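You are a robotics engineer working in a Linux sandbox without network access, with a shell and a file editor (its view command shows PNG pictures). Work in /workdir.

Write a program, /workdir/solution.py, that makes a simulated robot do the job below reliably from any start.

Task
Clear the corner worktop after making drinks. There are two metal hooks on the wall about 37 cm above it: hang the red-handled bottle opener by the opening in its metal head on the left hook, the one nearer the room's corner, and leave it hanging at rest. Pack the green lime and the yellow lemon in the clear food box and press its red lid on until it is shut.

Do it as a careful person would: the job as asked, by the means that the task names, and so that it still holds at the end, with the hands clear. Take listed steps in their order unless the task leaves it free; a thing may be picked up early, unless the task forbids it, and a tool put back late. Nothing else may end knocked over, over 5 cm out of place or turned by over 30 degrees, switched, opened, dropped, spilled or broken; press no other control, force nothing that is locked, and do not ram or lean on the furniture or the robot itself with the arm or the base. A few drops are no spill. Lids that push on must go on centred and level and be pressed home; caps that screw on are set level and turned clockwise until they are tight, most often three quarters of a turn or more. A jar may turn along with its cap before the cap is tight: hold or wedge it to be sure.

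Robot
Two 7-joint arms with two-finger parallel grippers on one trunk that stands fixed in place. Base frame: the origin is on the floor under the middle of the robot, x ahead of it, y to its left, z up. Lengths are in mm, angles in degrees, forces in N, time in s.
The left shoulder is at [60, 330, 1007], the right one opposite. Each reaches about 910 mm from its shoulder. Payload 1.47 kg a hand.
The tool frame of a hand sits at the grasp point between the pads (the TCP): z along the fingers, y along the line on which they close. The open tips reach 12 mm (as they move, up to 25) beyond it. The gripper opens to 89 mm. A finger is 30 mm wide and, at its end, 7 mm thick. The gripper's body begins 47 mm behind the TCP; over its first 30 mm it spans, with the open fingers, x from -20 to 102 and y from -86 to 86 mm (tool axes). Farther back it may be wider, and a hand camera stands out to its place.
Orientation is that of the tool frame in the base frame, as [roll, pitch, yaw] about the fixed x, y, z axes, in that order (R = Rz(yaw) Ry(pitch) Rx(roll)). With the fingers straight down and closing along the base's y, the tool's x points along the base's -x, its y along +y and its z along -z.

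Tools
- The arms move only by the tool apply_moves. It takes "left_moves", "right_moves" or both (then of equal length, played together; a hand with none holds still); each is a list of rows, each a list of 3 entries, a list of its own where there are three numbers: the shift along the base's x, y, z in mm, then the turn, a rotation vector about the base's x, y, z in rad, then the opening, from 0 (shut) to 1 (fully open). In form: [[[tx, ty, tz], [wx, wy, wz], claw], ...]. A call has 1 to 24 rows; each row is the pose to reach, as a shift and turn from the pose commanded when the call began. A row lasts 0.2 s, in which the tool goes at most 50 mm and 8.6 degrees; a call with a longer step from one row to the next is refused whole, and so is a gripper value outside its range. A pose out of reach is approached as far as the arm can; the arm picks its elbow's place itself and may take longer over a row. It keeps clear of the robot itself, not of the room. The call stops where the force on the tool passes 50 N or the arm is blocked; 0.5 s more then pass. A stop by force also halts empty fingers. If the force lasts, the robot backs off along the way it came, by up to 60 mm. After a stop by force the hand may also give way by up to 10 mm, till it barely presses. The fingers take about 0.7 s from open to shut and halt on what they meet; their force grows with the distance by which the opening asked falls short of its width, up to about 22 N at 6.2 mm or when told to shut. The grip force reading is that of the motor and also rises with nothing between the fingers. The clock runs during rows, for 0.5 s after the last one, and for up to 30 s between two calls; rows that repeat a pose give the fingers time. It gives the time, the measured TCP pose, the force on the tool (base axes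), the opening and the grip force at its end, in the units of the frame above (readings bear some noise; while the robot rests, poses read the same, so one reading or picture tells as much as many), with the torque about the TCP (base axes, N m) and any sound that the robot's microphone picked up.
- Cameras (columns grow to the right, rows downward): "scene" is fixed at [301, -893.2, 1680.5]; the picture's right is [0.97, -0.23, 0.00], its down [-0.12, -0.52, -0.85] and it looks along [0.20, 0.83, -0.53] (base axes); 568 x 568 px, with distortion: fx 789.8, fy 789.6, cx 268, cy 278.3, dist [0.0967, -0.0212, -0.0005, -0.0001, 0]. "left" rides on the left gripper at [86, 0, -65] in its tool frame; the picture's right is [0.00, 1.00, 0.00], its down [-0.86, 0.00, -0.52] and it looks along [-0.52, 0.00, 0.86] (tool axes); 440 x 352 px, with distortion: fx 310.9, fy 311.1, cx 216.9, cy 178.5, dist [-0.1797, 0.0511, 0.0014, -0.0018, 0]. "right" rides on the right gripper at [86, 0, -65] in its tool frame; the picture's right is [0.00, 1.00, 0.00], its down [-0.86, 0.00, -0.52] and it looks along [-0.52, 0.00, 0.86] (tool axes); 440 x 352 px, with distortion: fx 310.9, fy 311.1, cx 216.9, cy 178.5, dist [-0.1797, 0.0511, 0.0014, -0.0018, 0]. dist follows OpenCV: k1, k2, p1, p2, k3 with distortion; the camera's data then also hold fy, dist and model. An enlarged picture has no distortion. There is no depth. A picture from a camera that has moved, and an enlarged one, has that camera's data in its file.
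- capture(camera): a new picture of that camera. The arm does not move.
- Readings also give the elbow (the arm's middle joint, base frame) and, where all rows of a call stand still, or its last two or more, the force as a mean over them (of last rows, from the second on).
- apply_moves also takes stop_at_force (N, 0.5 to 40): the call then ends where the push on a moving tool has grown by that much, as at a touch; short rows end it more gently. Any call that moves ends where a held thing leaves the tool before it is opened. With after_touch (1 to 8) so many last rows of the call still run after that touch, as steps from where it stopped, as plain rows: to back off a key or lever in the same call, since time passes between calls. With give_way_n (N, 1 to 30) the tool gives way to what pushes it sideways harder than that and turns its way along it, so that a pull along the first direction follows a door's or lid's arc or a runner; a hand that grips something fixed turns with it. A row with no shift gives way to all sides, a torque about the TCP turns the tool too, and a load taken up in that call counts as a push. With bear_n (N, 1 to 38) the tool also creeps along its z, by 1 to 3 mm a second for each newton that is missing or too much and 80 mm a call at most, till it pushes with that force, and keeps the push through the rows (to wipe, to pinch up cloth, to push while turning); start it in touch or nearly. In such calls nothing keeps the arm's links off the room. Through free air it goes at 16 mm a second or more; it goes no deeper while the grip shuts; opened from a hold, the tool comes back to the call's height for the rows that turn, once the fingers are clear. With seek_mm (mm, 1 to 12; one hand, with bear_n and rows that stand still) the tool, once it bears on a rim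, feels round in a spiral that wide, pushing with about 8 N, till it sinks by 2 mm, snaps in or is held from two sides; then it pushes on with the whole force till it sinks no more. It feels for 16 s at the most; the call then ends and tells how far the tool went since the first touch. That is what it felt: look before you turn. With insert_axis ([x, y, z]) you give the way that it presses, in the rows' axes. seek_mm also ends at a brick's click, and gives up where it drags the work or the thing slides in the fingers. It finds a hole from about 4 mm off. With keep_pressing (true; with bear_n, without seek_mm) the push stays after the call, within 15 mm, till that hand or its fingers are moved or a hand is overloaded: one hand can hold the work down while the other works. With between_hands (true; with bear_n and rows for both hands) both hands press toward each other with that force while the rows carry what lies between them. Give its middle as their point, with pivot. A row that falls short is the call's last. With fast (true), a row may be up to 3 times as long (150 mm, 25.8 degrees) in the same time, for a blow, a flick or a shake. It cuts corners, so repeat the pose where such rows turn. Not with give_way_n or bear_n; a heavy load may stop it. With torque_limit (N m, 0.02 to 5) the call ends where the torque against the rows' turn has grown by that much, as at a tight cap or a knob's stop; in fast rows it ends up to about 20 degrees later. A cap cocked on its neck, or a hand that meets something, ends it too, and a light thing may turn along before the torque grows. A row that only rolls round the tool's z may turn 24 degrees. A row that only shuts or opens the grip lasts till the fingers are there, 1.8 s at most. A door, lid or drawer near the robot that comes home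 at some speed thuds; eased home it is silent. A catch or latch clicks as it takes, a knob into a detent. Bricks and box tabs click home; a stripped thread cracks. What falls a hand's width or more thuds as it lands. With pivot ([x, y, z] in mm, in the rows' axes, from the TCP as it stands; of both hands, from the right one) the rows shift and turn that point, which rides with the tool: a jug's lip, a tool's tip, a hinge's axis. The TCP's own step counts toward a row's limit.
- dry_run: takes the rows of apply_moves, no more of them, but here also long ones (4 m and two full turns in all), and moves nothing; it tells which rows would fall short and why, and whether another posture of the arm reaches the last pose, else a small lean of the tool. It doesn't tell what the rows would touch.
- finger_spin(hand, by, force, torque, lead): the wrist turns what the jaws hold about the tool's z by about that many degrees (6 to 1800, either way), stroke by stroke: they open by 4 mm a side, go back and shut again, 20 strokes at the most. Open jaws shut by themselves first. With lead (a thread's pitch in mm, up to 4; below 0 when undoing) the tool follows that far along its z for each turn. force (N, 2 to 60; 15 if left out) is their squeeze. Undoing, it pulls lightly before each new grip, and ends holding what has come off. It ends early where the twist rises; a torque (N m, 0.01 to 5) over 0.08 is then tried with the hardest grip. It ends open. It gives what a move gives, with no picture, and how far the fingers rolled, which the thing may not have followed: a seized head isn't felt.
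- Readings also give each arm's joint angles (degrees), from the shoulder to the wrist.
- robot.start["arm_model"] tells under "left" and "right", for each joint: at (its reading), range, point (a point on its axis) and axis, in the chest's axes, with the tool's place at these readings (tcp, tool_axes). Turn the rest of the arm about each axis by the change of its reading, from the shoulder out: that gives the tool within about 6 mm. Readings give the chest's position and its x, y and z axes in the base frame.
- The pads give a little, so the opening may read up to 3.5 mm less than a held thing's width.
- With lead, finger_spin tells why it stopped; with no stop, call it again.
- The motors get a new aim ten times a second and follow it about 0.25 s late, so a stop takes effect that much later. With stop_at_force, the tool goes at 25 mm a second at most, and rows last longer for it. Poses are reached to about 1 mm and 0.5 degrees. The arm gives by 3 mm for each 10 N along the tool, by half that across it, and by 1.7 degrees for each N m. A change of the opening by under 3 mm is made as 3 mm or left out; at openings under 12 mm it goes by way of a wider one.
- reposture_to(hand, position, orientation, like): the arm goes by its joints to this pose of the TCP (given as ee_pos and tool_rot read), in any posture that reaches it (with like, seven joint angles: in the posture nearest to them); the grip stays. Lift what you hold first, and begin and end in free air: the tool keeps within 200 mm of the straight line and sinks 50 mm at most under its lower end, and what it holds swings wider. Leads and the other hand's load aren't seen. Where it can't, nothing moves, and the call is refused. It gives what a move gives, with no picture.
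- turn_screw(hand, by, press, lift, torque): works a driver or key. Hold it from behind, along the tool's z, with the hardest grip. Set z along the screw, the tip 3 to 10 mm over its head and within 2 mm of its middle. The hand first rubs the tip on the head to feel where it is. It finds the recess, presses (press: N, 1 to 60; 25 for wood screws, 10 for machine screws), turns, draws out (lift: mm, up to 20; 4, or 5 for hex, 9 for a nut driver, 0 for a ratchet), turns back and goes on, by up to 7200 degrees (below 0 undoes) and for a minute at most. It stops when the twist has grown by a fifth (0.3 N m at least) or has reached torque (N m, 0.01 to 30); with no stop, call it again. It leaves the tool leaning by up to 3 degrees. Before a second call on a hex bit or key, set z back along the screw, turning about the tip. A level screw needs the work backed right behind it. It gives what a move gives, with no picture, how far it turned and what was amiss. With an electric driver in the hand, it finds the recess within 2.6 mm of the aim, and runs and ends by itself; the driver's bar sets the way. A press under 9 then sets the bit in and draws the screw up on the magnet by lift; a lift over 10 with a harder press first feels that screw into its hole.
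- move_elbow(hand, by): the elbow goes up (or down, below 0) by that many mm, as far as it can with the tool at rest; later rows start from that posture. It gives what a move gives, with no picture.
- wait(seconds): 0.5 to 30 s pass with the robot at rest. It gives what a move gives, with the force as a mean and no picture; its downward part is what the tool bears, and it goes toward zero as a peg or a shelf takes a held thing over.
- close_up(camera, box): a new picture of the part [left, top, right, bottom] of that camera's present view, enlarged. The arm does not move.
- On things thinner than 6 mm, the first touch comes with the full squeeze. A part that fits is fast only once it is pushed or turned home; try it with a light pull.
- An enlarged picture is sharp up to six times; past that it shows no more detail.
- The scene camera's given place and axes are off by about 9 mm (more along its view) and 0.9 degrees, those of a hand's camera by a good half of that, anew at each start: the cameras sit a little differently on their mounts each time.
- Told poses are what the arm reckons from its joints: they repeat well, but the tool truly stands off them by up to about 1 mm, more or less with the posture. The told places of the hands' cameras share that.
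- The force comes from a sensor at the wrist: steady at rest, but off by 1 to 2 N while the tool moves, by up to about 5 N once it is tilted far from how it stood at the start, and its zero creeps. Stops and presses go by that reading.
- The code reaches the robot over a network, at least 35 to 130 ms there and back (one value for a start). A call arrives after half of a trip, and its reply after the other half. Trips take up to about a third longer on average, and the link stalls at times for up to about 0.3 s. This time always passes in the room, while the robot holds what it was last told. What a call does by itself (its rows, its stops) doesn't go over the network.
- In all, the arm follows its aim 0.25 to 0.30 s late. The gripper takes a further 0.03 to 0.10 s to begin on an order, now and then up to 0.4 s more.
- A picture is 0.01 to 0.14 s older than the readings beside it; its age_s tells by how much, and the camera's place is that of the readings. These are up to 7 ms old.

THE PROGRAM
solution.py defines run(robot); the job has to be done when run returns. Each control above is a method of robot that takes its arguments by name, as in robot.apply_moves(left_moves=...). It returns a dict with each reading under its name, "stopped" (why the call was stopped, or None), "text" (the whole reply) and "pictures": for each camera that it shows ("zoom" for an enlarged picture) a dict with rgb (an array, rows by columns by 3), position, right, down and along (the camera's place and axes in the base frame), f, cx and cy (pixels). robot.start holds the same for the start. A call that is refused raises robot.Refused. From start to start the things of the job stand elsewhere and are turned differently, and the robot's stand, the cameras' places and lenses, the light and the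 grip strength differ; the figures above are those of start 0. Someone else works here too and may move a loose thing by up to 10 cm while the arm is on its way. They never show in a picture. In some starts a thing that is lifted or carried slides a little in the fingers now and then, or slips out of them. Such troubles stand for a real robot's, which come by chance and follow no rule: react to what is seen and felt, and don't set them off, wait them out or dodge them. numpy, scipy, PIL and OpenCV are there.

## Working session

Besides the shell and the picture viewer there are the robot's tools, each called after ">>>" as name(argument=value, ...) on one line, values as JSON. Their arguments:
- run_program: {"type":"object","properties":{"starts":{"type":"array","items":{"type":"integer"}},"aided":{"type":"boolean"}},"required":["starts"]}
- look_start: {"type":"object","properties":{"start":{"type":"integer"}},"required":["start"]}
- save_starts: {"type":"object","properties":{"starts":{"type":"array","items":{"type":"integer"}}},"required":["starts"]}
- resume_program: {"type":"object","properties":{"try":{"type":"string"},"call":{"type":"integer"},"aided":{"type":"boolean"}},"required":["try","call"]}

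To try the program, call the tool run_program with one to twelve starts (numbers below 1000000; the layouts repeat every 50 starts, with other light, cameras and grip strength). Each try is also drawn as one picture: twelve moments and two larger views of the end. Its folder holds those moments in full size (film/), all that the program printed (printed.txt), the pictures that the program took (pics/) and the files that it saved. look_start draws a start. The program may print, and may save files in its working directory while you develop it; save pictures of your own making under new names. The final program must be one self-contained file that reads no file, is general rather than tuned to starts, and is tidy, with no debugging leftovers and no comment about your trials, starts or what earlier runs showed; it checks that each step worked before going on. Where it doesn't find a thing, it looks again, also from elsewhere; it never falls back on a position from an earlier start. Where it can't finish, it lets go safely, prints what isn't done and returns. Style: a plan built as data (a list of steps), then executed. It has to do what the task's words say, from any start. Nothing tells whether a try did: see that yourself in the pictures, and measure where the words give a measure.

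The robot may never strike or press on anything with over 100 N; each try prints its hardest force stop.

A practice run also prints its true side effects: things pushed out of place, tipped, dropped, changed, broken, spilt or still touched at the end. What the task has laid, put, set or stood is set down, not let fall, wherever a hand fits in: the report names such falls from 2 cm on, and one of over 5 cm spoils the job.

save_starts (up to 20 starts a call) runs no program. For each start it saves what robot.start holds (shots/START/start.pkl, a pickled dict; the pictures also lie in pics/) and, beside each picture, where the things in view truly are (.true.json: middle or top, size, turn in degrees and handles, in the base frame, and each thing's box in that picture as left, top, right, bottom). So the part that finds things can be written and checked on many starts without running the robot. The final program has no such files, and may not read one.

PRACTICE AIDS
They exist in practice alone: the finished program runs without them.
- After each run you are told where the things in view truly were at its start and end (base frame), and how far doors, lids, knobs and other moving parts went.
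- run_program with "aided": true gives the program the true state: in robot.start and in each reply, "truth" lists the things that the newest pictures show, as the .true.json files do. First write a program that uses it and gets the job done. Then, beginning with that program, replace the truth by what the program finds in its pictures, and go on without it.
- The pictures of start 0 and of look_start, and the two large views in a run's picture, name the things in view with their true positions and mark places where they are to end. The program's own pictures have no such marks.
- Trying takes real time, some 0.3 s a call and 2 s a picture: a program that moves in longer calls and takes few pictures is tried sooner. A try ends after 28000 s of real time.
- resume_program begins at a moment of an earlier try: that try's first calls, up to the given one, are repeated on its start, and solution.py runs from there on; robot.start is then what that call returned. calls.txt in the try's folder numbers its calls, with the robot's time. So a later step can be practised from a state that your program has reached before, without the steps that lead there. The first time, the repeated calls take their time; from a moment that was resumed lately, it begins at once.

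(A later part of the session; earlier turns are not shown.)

View /workdir/tmp/m1.png

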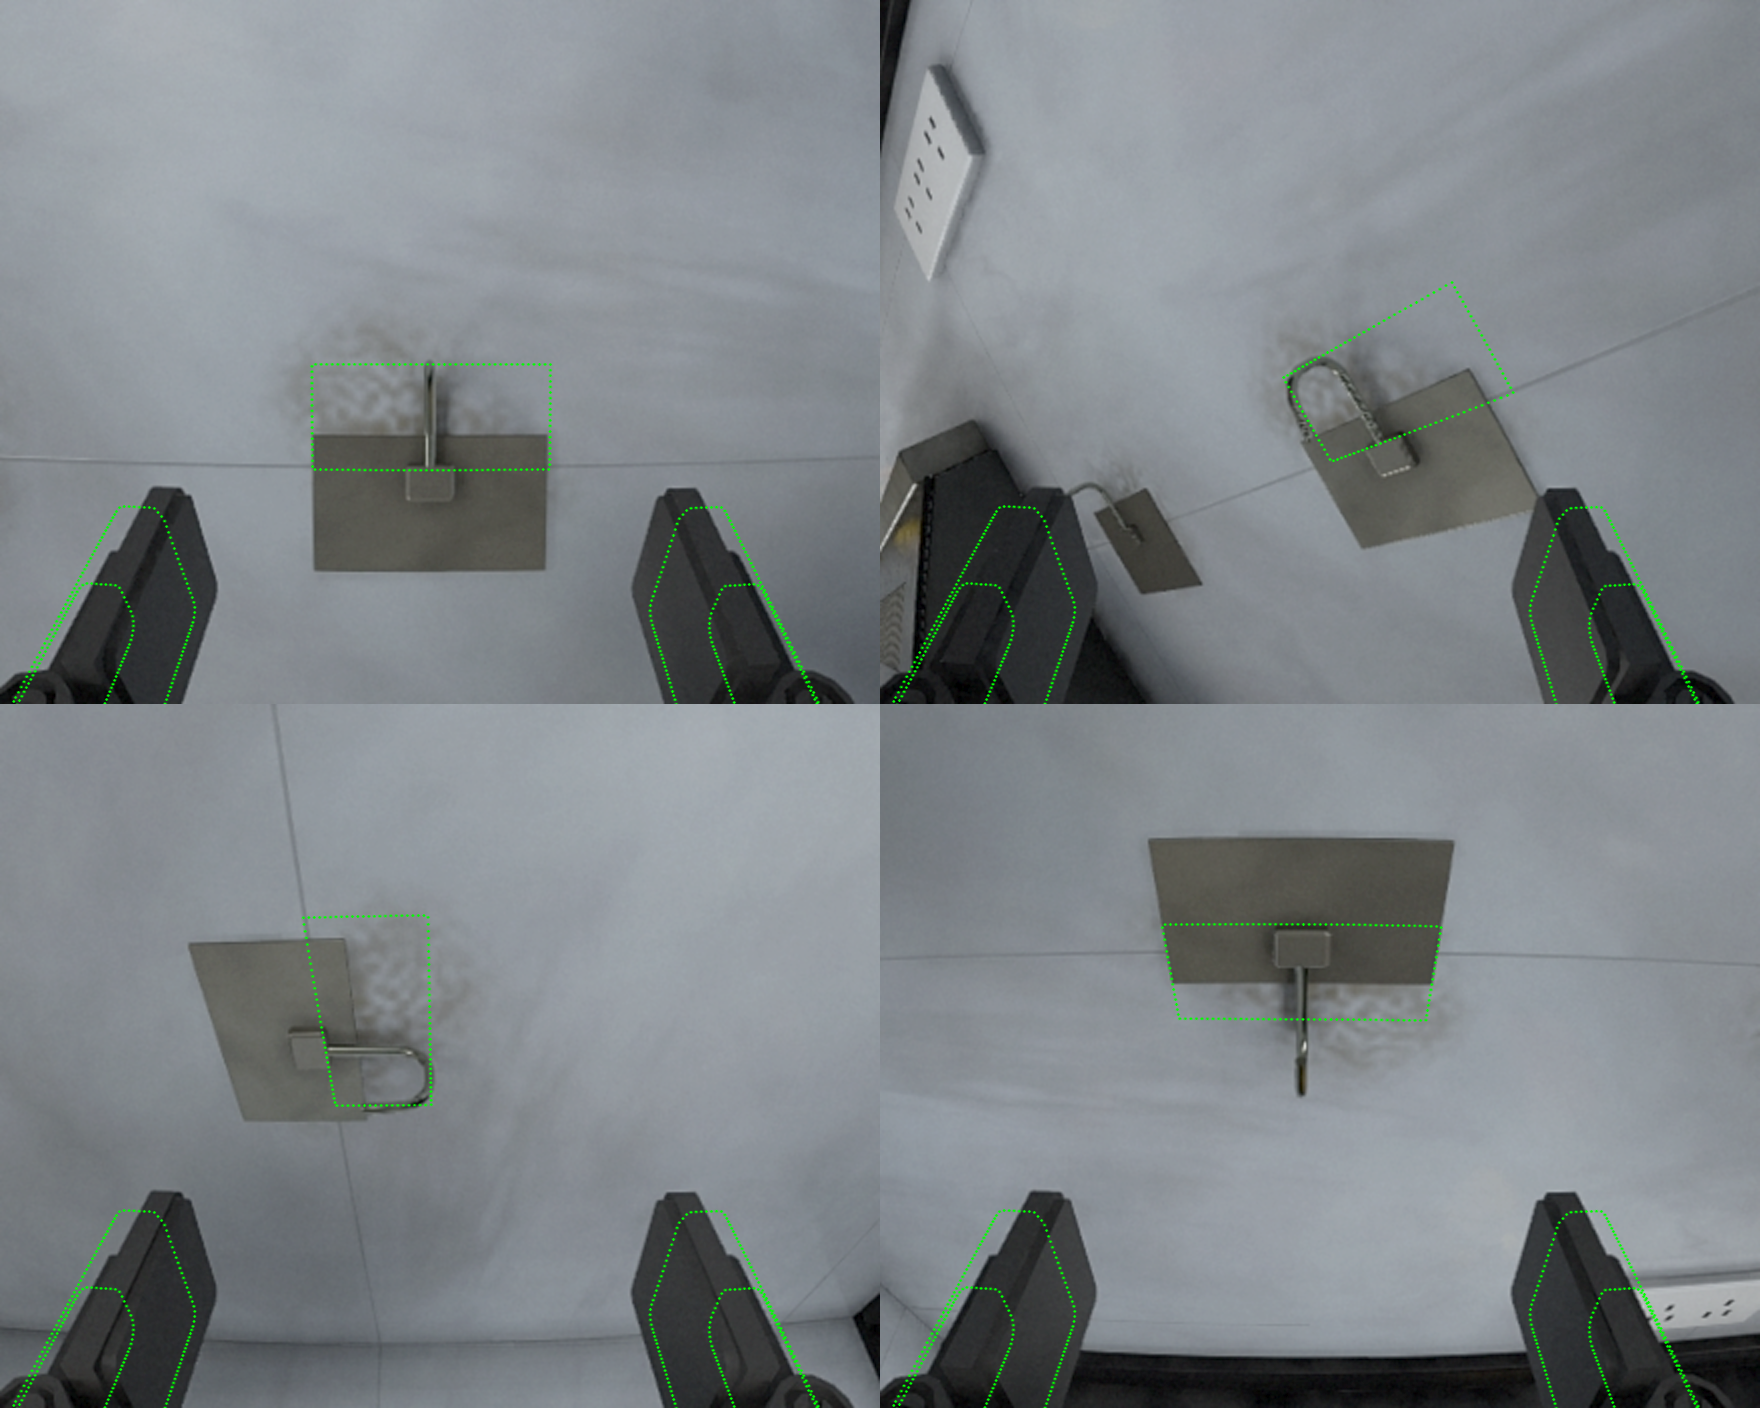

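```bash
cd /workdir && ls && ls src tmp runs && wc -l src/*.py && cat src/00_head.py src/10_arm.py
```

```text
pics
runs
shots
solution.py
src
start0
tmp
runs:
002_start1
005_start0
006_start10
007_start24
008_start13
009_start18
010_start7
011_start18
012_start7
013_start7
014_start18
015_start7
016_start18
017_start18
018_start18
019_start18

src:
00_head.py
10_arm.py
20_room.py
30_plan.py
40_drive.py
50_vision.py
55_shapes.py

tmp:
base.py
c1.py
dev.py
geo.py
kin.py
lib.py
m1.png
mk.sh
model.py
mont.py
ov.py
plot.py
sh.py
t1.py
t10.py
t2.py
t3.py
t4.py
t5.py
t6.py
t7.py
t8.py
t9.py
v1.py
v2.py
vz.py
  105 src/00_head.py
  140 src/10_arm.py
   32 src/20_room.py
  129 src/30_plan.py
   91 src/40_drive.py
  158 src/50_vision.py
   33 src/55_shapes.py
  688 total
"""Hang the bottle opener on the left hook, pack the lime and the lemon, and shut the food box.

Lengths are in mm. Angles are in radians unless a name or a comment says degrees.
"""
from dataclasses import dataclass, field

import cv2
import numpy as np
from scipy import ndimage
from scipy.optimize import least_squares
from scipy.spatial.transform import Rotation

X, Y, Z = np.eye(3)
SIDES = ("left", "right")


class Setback(Exception):
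    """A step did not work out and has to be begun again."""


# ---------------------------------------------------------------- geometry

def unit(v):
    v = np.asarray(v, float)
    return v / np.linalg.norm(v, axis=-1, keepdims=True)


def turn(vector):
    return Rotation.from_rotvec(vector).as_matrix()


def turn_vector(matrix):
    return Rotation.from_matrix(matrix).as_rotvec()


def about(axis, angles):
    """Rotation matrices about the y (1) or z (2) axis, one for each angle."""
    i, j = (axis + 1) % 3, (axis + 2) % 3
    m = np.zeros(np.shape(angles) + (3, 3))
    m[..., axis, axis] = 1
    m[..., i, i] = m[..., j, j] = np.cos(angles)
    m[..., j, i] = np.sin(angles)
    m[..., i, j] = -m[..., j, i]
    return m


def heading(angle):
    return np.array([np.cos(angle), np.sin(angle), 0.0])


def wrap(angle, period=2 * np.pi):
    return (angle + period / 2) % period - period / 2


def axes(z, x):
    """A rotation matrix with this z axis and an x axis as near to x as can be."""
    z = unit(z)
    x = unit(x - z * np.dot(x, z))
    return np.column_stack([x, np.cross(z, x), z])


@dataclass
class Pose:
    p: np.ndarray
    R: np.ndarray = field(default_factory=lambda: np.eye(3))

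    def __matmul__(self, other):
        return Pose(self.p + self.R @ other.p, self.R @ other.R)

    def inverse(self):
        return Pose(-self.R.T @ self.p, self.R.T)

    def outer(self, points):
        return np.asarray(points, float) @ self.R.T + self.p

    def inner(self, points):
        return (np.asarray(points, float) - self.p) @ self.R

    def shifted(self, shift):
        return Pose(self.p + shift, self.R)

    def backed(self, distance):
        return self.shifted(-distance * self.R[:, 2])

    def toward(self, other, part):
        return Pose(self.p + part * (other.p - self.p), turn(part * turn_vector(other.R @ self.R.T)) @ self.R)

    @property
    def yaw(self):
        return np.arctan2(self.R[1, 0], self.R[0, 0])


def level(p, yaw):
    return Pose(np.asarray(p, float), about(2, yaw))


def chain(a, b, radius, count):
    """A row of balls (x, y, z, radius) from a to b."""
    return np.column_stack([np.linspace(a, b, count), np.full(count, float(radius))])


def box_distance(points, low, high):
    d = np.maximum(np.asarray(low) - points, points - np.asarray(high))
    return np.linalg.norm(np.maximum(d, 0), axis=-1) + np.minimum(d.max(axis=-1), 0)


# ---------------------------------------------------------------- the robot's body

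# Balls that cover the links of the straight right arm, from its shoulder: (joint they ride on, balls).
LINK_BALLS = [
    (0, chain((0, 0, -200), (0, 0, 0), 54, 4)),
    (1, chain((0, 72, 0), (0, 72, 70), 48, 2)),
    (1, chain((0, 45, 115), (0, 0, 160), 50, 2)),
    (2, chain((10, 0, 215), (52, 0, 293), 52, 3)),
    (3, chain((52, -80, 293), (-20, -80, 390), 45, 4)),
    (3, chain((-25, -35, 400), (-25, 0, 410), 46, 2)),
    (3, chain((-25, 0, 450), (-25, 0, 490), 46, 2)),
    (4, chain((-25, -35, 530), (-25, -68, 575), 38, 2)),
    (4, chain((-25, -66, 610), (-25, -62, 638), 41, 2)),
    (5, chain((-25, 0, 635), (-101, 0, 625), 46, 3)),
    (5, chain((-101, 0, 665), (-101, 0, 735), 43, 3)),
]
# The gripper's body, the box on its back and the camera on its stalk, in the tool frame.
PALM_BALLS = np.vstack([
    chain((0, -30, -110), (0, 30, -110), 36, 3),
    chain((0, -36, -70), (0, 36, -70), 25, 4),
    chain((-50, 0, -125), (-50, 0, -95), 26, 2),
    chain((50, 0, -125), (70, 0, -92), 12, 3),
    [(88, 0, -68, 24)],
])
FULL_OPENING = 88.8
CAMERA_MOUNT = Pose(np.array([86.0, 0, -65]), axes([-0.518, 0, 0.855], Y))


def tip_reach(opening):
    """How far the finger tips stand beyond the tool's centre point at this opening."""
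    return 25 - 13 * (opening / FULL_OPENING) ** 2


def hand_balls(opening):
    tip, balls = tip_reach(opening), [PALM_BALLS]
    for s in (-1, 1):
        y = s * opening / 2
        balls += [chain((-11, y + 4 * s, tip - 4), (11, y + 4 * s, tip - 4), 4.5, 3),
                  chain((-9, y + 5 * s, tip - 20), (9, y + 5 * s, tip - 20), 7, 2),
                  chain((0, y + 12 * s, tip - 40), (0, y + 22 * s, tip - 65), 18, 2)]
    return np.vstack(balls)


class Kinematics:
    """One arm: joints about z and y by turns, with offsets at the elbow and the wrist."""

    def __init__(self, start, side):
        model = start["arm_model"][side]
        points, spins, tcp = np.array(model["point"]), unit(model["axis"]), np.array(model["tcp"])
        for i, angle in enumerate(np.radians(model["at"])):
            back = turn(-angle * spins[i])
            tcp = points[i] + back @ (tcp - points[i])
            points[i + 1:] = points[i] + (points[i + 1:] - points[i]) @ back.T
            spins[i + 1:] = spins[i + 1:] @ back.T
        self.signs = np.sign(spins.sum(axis=1))
        self.shoulder = points[0] + start["chest position"]
        self.points = (np.vstack([points, tcp]) - points[0]) * [1, 0, 1]
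        self.tool_axes = np.diag([-1.0, -1, 1])
        self.low, self.high = np.radians(model["range"]).T
        mirror = [1, 1 if side == "right" else -1, 1, 1]
        self.ball_link = np.concatenate([[link] * len(balls) for link, balls in LINK_BALLS])
        self.balls = np.vstack([balls for _, balls in LINK_BALLS]) * mirror

    def frames(self, q):
        """For postures (n, 7): each link's turn (n, 7, 3, 3) and each joint's place with the tool's (n, 8, 3)."""
        turns, places = np.empty((len(q), 7, 3, 3)), np.empty((len(q), 8, 3))
        places[:, 0], R = self.shoulder, np.eye(3)
        for i in range(7):
            R = turns[:, i] = R @ about(2 - i % 2, self.signs[i] * q[:, i])
            places[:, i + 1] = places[:, i] + R @ (self.points[i + 1] - self.points[i])
        return turns, places

    def pose(self, q):
        turns, places = self.frames(q[None])
        return Pose(places[0, 7], turns[0, 6] @ self.tool_axes)

    def body(self, q, tool_balls):
        """Centres (n, balls, 3) and radii of the links' balls followed by the tool's."""
        turns, places = self.frames(q)
        k = self.ball_link
        links = places[:, k] + np.einsum("nkij,kj->nki", turns[:, k], self.balls[:, :3] - self.points[k])
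        tool = places[:, 7:] + (tool_balls[:, :3] @ self.tool_axes) @ turns[:, 6].transpose(0, 2, 1)
        return np.concatenate([links, tool], axis=1), np.concatenate([self.balls[:, 3], tool_balls[:, 3]])

    def jacobian(self, q):
        """The Jacobian with lengths in units of 300 mm, and the tool's places and axes."""
        turns, places = self.frames(q)
        spins = np.stack([turns[:, i, :, 2 - i % 2] * self.signs[i] for i in range(7)], axis=1)
        sweep = np.cross(spins, places[:, 7:] - places[:, :7]) / 300
        return np.concatenate([sweep, spins], axis=2).transpose(0, 2, 1), places[:, 7], turns[:, 6] @ self.tool_axes

    def agility(self, q):
        """How far postures are from a singular one."""
        return np.linalg.svd(self.jacobian(q)[0], compute_uv=False)[:, -1]

    def swivel(self, q):
        """How far the elbow is turned from upright, about the line from the shoulder to the wrist."""
        places = self.frames(q)[1] - self.shoulder
        line = unit(places[:, 4])
        across = np.cross(line, Z)
        return np.arctan2((places[:, 3] * across).sum(axis=1), (places[:, 3] * np.cross(across, line)).sum(axis=1))

    def slack(self, q):
        return np.minimum(q - self.low, self.high - q).min(axis=-1)

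    def track(self, q, goal):
        """The nearest postures that reach the goal, and which of them do."""
        for _ in range(4):
            J, p, R = self.jacobian(q)
            error = np.hstack([(goal.p - p) / 300, turn_vector(goal.R @ R.transpose(0, 2, 1))])
            Jt = J.transpose(0, 2, 1)
            q = q + (Jt @ np.linalg.solve(J @ Jt + 1e-4 * np.eye(6), error[..., None]))[..., 0]
        return q, np.linalg.norm(error, axis=1) < 0.005

    def postures(self, goal):
        """Postures that reach the goal, found in closed form for a sweep of the last joint."""
        upper, fore = self.points[3], self.points[4] - self.points[3]
        t7 = np.radians(np.arange(-170, 171, 2.0))
        R6 = goal.R @ self.tool_axes @ about(2, -t7)
        wrist = goal.p - self.shoulder - R6 @ (self.points[7] - self.points[5])
        span = ((wrist ** 2).sum(axis=1) - upper @ upper - fore @ fore) / (2 * np.sqrt(upper @ upper * (fore @ fore)))
        t4 = np.arctan2(upper[0], upper[2]) - np.arctan2(fore[0], fore[2]) + np.arccos(np.clip(span, -1, 1))
        w4, w6 = about(1, -t4) @ upper + fore, np.einsum("nji,nj->ni", R6, wrist)
        lean = w4[:, 2] / np.hypot(w6[:, 0], w6[:, 2])
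        ok = (np.abs(span) < 1) & (np.abs(lean) < 1)
        t4, t7, R6, wrist, w4, w6, lean = (a[ok] for a in (t4, t7, R6, wrist, w4, w6, lean))
        found = []
        for elbow in (-1, 1):
            t6 = elbow * np.arccos(lean) - np.arctan2(w6[:, 0], w6[:, 2])
            R5 = R6 @ about(1, -t6)
            w5 = np.einsum("nji,nj->ni", R5, wrist)
            t5 = np.arctan2(0, w4[:, 0]) - np.arctan2(w5[:, 1], w5[:, 0])
            R3 = R5 @ about(2, -t5) @ about(1, -t4)
            for s in (-1, 1):
                t1, t3 = np.arctan2(s * R3[:, 1, 2], s * R3[:, 0, 2]), np.arctan2(s * R3[:, 2, 1], -s * R3[:, 2, 0])
                found.append(np.column_stack([t1, s * np.arccos(np.clip(R3[:, 2, 2], -1, 1)), t3, t4, t5, t6, t7]))
        q = wrap(np.vstack(found) * self.signs)
        return q[self.slack(q) > np.radians(6)]
```

```bash
cd /workdir && cat src/20_room.py src/30_plan.py src/40_drive.py
```

```text
# ---------------------------------------------------------------- the kitchen

# The room's frame has its origin on the worktop in the corner, x into the back wall, y into the side wall.
WORKTOP_HEIGHT = 800.0
WORKTOP_DEPTH = 532.0
UPSTAND_HEIGHT = 30.0
FAR = 3000.0
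FURNITURE = [
    ((-WORKTOP_DEPTH, -FAR, -FAR), (FAR, FAR, 0)),          # worktop
    ((0, -FAR, -FAR), (FAR, FAR, FAR)),                     # back wall
    ((-560, 0, -FAR), (FAR, FAR, FAR)),                     # side wall
    ((-16, -FAR, 0), (FAR, FAR, UPSTAND_HEIGHT)),           # upstands
    ((-WORKTOP_DEPTH, -16, 0), (FAR, FAR, UPSTAND_HEIGHT)),
    ((-645, -8, -FAR), (-545, FAR, FAR)),                  # door frame
    ((-FAR, 70, -FAR), (-600, FAR, FAR)),                   # sliding door
    ((-500, -20, 385), (-365, FAR, 490)),                   # light switch
    ((-14, -625, 70), (FAR, -440, 165)),                    # sockets
    ((-375, -FAR, 748), (FAR, FAR, FAR)),                   # wall cupboards
    ((-440, -FAR, 0), (FAR, -770, 70)),                     # hob
]
HOOD_SIDE = -672.0
HOOD_FACE = (np.array([-60.0, 0, 250]), unit([-0.86, 0, -0.51]))
ROBOT_STAND = [((-250, -480, 0), (215, 480, 745)), ((-260, -130, 0), (40, 130, 2000)), ((-160, -130, 1520), (0, 130, 2000))]


def furniture_distance(points):
    """Distance from points in the room's frame to the nearest fixed thing."""
    hood = np.maximum.reduce([points[..., 1] - HOOD_SIDE, (points - HOOD_FACE[0]) @ HOOD_FACE[1],
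                              HOOD_FACE[0][2] - points[..., 2], -375 - points[..., 0]])
    return np.minimum.reduce([hood] + [box_distance(points, *box) for box in FURNITURE])


# ---------------------------------------------------------------- motion planning

LINK_MARGIN = 8.0


class Space:
    """The free space of one arm, with a given opening and load, among given obstacles."""

    def __init__(self, kin, room, blocks, other_arm, opening, load=None, shunned=()):
        self.kin, self.room, self.blocks, self.other_arm, self.shunned = kin, room, blocks, other_arm, shunned
        self.tool = hand_balls(opening) if load is None else np.vstack([hand_balls(opening), load])
        links = kin.ball_link
        self.margin = np.concatenate([np.where(links > 0, LINK_MARGIN, -50), np.zeros(len(self.tool))])
        rank = np.concatenate([links, np.full(len(self.tool), 7)])
        self.pairs = np.nonzero(rank[:, None] - rank[None] >= 3)
        self.moving = rank >= 2

    def obstacle_distance(self, points):
        d = furniture_distance(self.room.inner(points))
        for pose, half in self.blocks:
            d = np.minimum(d, box_distance(pose.inner(points), -half, half))
        return d

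    def tool_clearance(self, pose):
        return (self.obstacle_distance(pose.outer(self.tool[:, :3])) - self.tool[:, 3]).min()

    def clearances(self, q):
        """For postures (n, 7): the room left round the links, and round the tool."""
        centres, radii = self.kin.body(q, self.tool)
        d = self.obstacle_distance(centres) - radii - self.margin
        c, r = centres[:, self.moving], radii[self.moving]
        stand = np.minimum.reduce([box_distance(c, *box) for box in ROBOT_STAND]) - r
        o = self.other_arm[:, :3]
        square = (c ** 2).sum(axis=2)[..., None] + (o ** 2).sum(axis=1) - 2 * c @ o.T
        other = (np.sqrt(np.maximum(square, 0)) - self.other_arm[:, 3]).min(axis=2) - r - 20
        i, j = self.pairs
        own = np.linalg.norm(centres[:, i] - centres[:, j], axis=2) - radii[i] - radii[j]
        n = len(self.kin.balls)
        body = np.minimum.reduce([d[:, :n].min(axis=1), stand.min(axis=1), other.min(axis=1), own.min(axis=1) - 8])
        for posture in self.shunned:
            body = np.minimum(body, 300 * (np.linalg.norm(q - posture, axis=1) - 0.2))
        return body, d[:, n:].min(axis=1)

    def clearance(self, q):
        return np.minimum(*self.clearances(q))

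    def follow(self, q, poses):
        """Carry postures straight through the poses: where they end, the links' least room, the least agility."""
        room, agility = self.clearances(q)[0], self.kin.agility(q)
        for a, b in zip(poses, poses[1:]):
            steps = int(max(np.linalg.norm(b.p - a.p) / 30, np.linalg.norm(turn_vector(b.R @ a.R.T)) / 0.15)) + 1
            for k in range(1, steps + 1):
                q, reached = self.kin.track(q, a.toward(b, k / steps))
                usable = reached & (self.kin.slack(q) > np.radians(5))
                room = np.minimum(room, np.where(usable, self.clearances(q)[0], -FAR))
                agility = np.minimum(agility, self.kin.agility(q))
        return q, room, agility

    def best_posture(self, poses, near):
        """The best posture at the first pose from which the others follow in straight lines: (cost, posture)."""
        q = self.kin.postures(poses[-1])
        if len(q):
            q = q[self.clearances(q)[0] > 0]
        if not len(q):
            return np.inf, None
        q = q[np.argsort(self.posture_cost(q, self.clearances(q)[0], self.kin.agility(q), near))[:24]]
        q, room, agility = self.follow(q, poses[::-1])
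        cost = np.where((room > 0) & (agility > 0.035), self.posture_cost(q, room, agility, near), np.inf)
        return cost.min(), q[cost.argmin()]

    def posture_cost(self, q, room, agility, near):
        return (3 * np.maximum(1 - room / 45, 0) ** 2 + 3 * np.maximum(1 - agility / 0.2, 0) ** 2
                + np.maximum(1 - self.kin.slack(q) / 0.45, 0) ** 2
                + 0.08 * np.abs(q - near) @ [1, 1, 1, 1, 1, 1, 0.5] + 0.5 * self.kin.swivel(q) ** 2
                + np.maximum(np.abs(q[:, [0, 2, 4, 5]]) - [1.6, 1.4, 1.5, 2.1], 0).sum(axis=1))

    def route(self, start, goal, rng):
        """A list of postures from start to goal with free straight joint moves between them, or None."""
        ends = np.array([start, goal])
        end_room = self.clearance(ends)
        for margin, tries in ((30, 150), (15, 400), (5, 800)):
            def free(a, b):
                q = np.linspace(a, b, int(np.abs(b - a).max() / 0.035) + 2)
                away = np.linalg.norm(q[:, None] - ends, axis=2)
                need = np.minimum(margin, (end_room - 1.5 + 25 * away).min(axis=1))
                return all((self.clearance(q[part]) >= need[part]).all() for part in (np.s_[::-5], np.s_[:]))

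            path = [start, goal] if free(start, goal) else self.grow_trees(start, goal, free, tries, rng)
            if path:
                return self.straighten(path, free, rng)
        return None

    def grow_trees(self, start, goal, free, tries, rng):
        trees = [[[start]], [[goal]]]

        def reach(tree, target, limit):
            branch = min(tree, key=lambda nodes: np.linalg.norm(nodes[-1] - target))
            gap = target - branch[-1]
            node = branch[-1] + gap * min(1, limit / max(np.linalg.norm(gap), 1e-9))
            if free(branch[-1], node):
                tree.append(branch + [node])
                return tree[-1]

        for k in range(tries):
            sample = start + rng.random() * (goal - start) + rng.normal(size=7) * rng.uniform(0.1, 0.9)
            grown = reach(trees[k % 2], np.clip(sample, self.kin.low + 0.1, self.kin.high - 0.1), 0.6)
            joined = grown and reach(trees[1 - k % 2], grown[-1], np.inf)
            if joined:
                path = grown + joined[-2::-1]
                return path[::-1] if k % 2 else path
            if grown:
                reach(trees[1 - k % 2], grown[-1], 0.6)
        return None

    @staticmethod
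    def straighten(path, free, rng):
        for _ in range(30 if len(path) > 2 else 0):
            i, j = np.sort(rng.choice(len(path) - 1, 2, replace=False))
            a, b = (path[k] + rng.random() * (path[k + 1] - path[k]) for k in (i, j))
            if free(a, b):
                path = path[:i + 1] + [a, b] + path[j + 1:]
        lean = [path[0]]
        while len(path) > 1:
            j = next(j for j in range(len(path) - 1, 0, -1) if j == 1 or free(path[0], path[j]))
            path = path[j:]
            lean.append(path[0])
        return lean


# ---------------------------------------------------------------- moving the arms

HOP = np.radians([14, 14, 14, 14, 14, 14, 22])


class Arm:
    """One arm with its hand: readings, planned joint moves and straight tool moves."""

    def __init__(self, cell, side):
        self.cell, self.side = cell, side
        self.kin = Kinematics(cell.robot.start, side)
        self.aim = self.read("width")
        self.load = None
        self.shunned = []

    def read(self, name):
        return np.array(self.cell.readings[f"{self.side}_{name}"], float)

    @property
    def pose(self):
        return Pose(self.read("ee_pos"), Rotation.from_euler("xyz", self.read("tool_rot"), degrees=True).as_matrix())

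    @property
    def q(self):
        return np.radians(self.read("joint angles"))

    @property
    def other(self):
        return self.cell.arms[SIDES[self.side == "left"]]

    def balls(self, q=None):
        centres, radii = self.kin.body((self.q if q is None else q)[None], hand_balls(self.read("width")))
        return np.column_stack([centres[0], radii])

    def space(self, opening=None, load=None, ignore=()):
        return Space(self.kin, self.cell.room, self.cell.blocks(ignore), self.other.balls(),
                     self.read("width") if opening is None else opening, self.load if load is None else load,
                     self.shunned)

    def rows(self, rows, **options):
        """Play rows of (shift, turn vector) with the opening last asked for."""
        claw = float(np.clip(self.aim / FULL_OPENING, 0, 1))
        moves = [[np.round(shift, 2).tolist(), np.round(spin, 5).tolist(), claw] for shift, spin in rows]
        return self.cell.call("apply_moves", **{f"{self.side}_moves": moves}, **options)

    def grip(self, opening):
        self.aim = opening
        return self.rows([(np.zeros(3), np.zeros(3))] * 3)

    def glide(self, goal, step=25.0, **options):
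        """Go straight to the goal, by that many mm a row. Gives the reason if the move was stopped."""
        while True:
            shift, spin = goal.p - self.pose.p, turn_vector(goal.R @ self.pose.R.T)
            count = int(max(np.linalg.norm(shift) / step, np.linalg.norm(spin) / 0.1)) + 1
            stopped = self.rows([(shift * k / count, spin * k / count) for k in range(1, min(count, 24) + 1)], **options)
            if stopped or count <= 24:
                return stopped

    def hop(self, q):
        """Move the joints to a posture nearby. Tells whether the arm took that posture."""
        goal = self.kin.pose(q)
        yaw = goal.yaw
        rest = about(2, -yaw) @ goal.R
        angles = np.degrees([np.arctan2(-rest[1, 2], rest[1, 1]), np.arctan2(-rest[2, 0], rest[0, 0]), yaw])
        try:
            stopped = self.cell.call("reposture_to", hand=self.side, position=goal.p.tolist(),
                                     orientation=angles.tolist(), like=np.degrees(q).tolist())
        except self.cell.robot.Refused:
            return False
        if stopped:
            raise Setback(f"the {self.side} arm was stopped on its way: {stopped}")
        return np.linalg.norm(self.balls()[9:, :3] - self.balls(q)[9:, :3], axis=1).max() < 35

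    def travel(self, goal, ignore=()):
        """Go to a posture by a planned way through free air."""
        for _ in range(4):
            space = self.space(ignore=ignore)
            path = space.route(self.q, goal, self.cell.rng)
            if path is None:
                break
            stops = []
            for a, b in zip(path, path[1:]):
                stops += list(np.linspace(a, b, int((np.abs(b - a) / HOP).max()) + 2)[1:])
            missed = next((q for q in stops if not self.hop(q)), None)
            if missed is None:
                return
            self.shunned.append(missed)
            if np.linalg.norm(missed - goal) < 0.25:
                break
        raise Setback(f"the {self.side} arm finds no free way")
```

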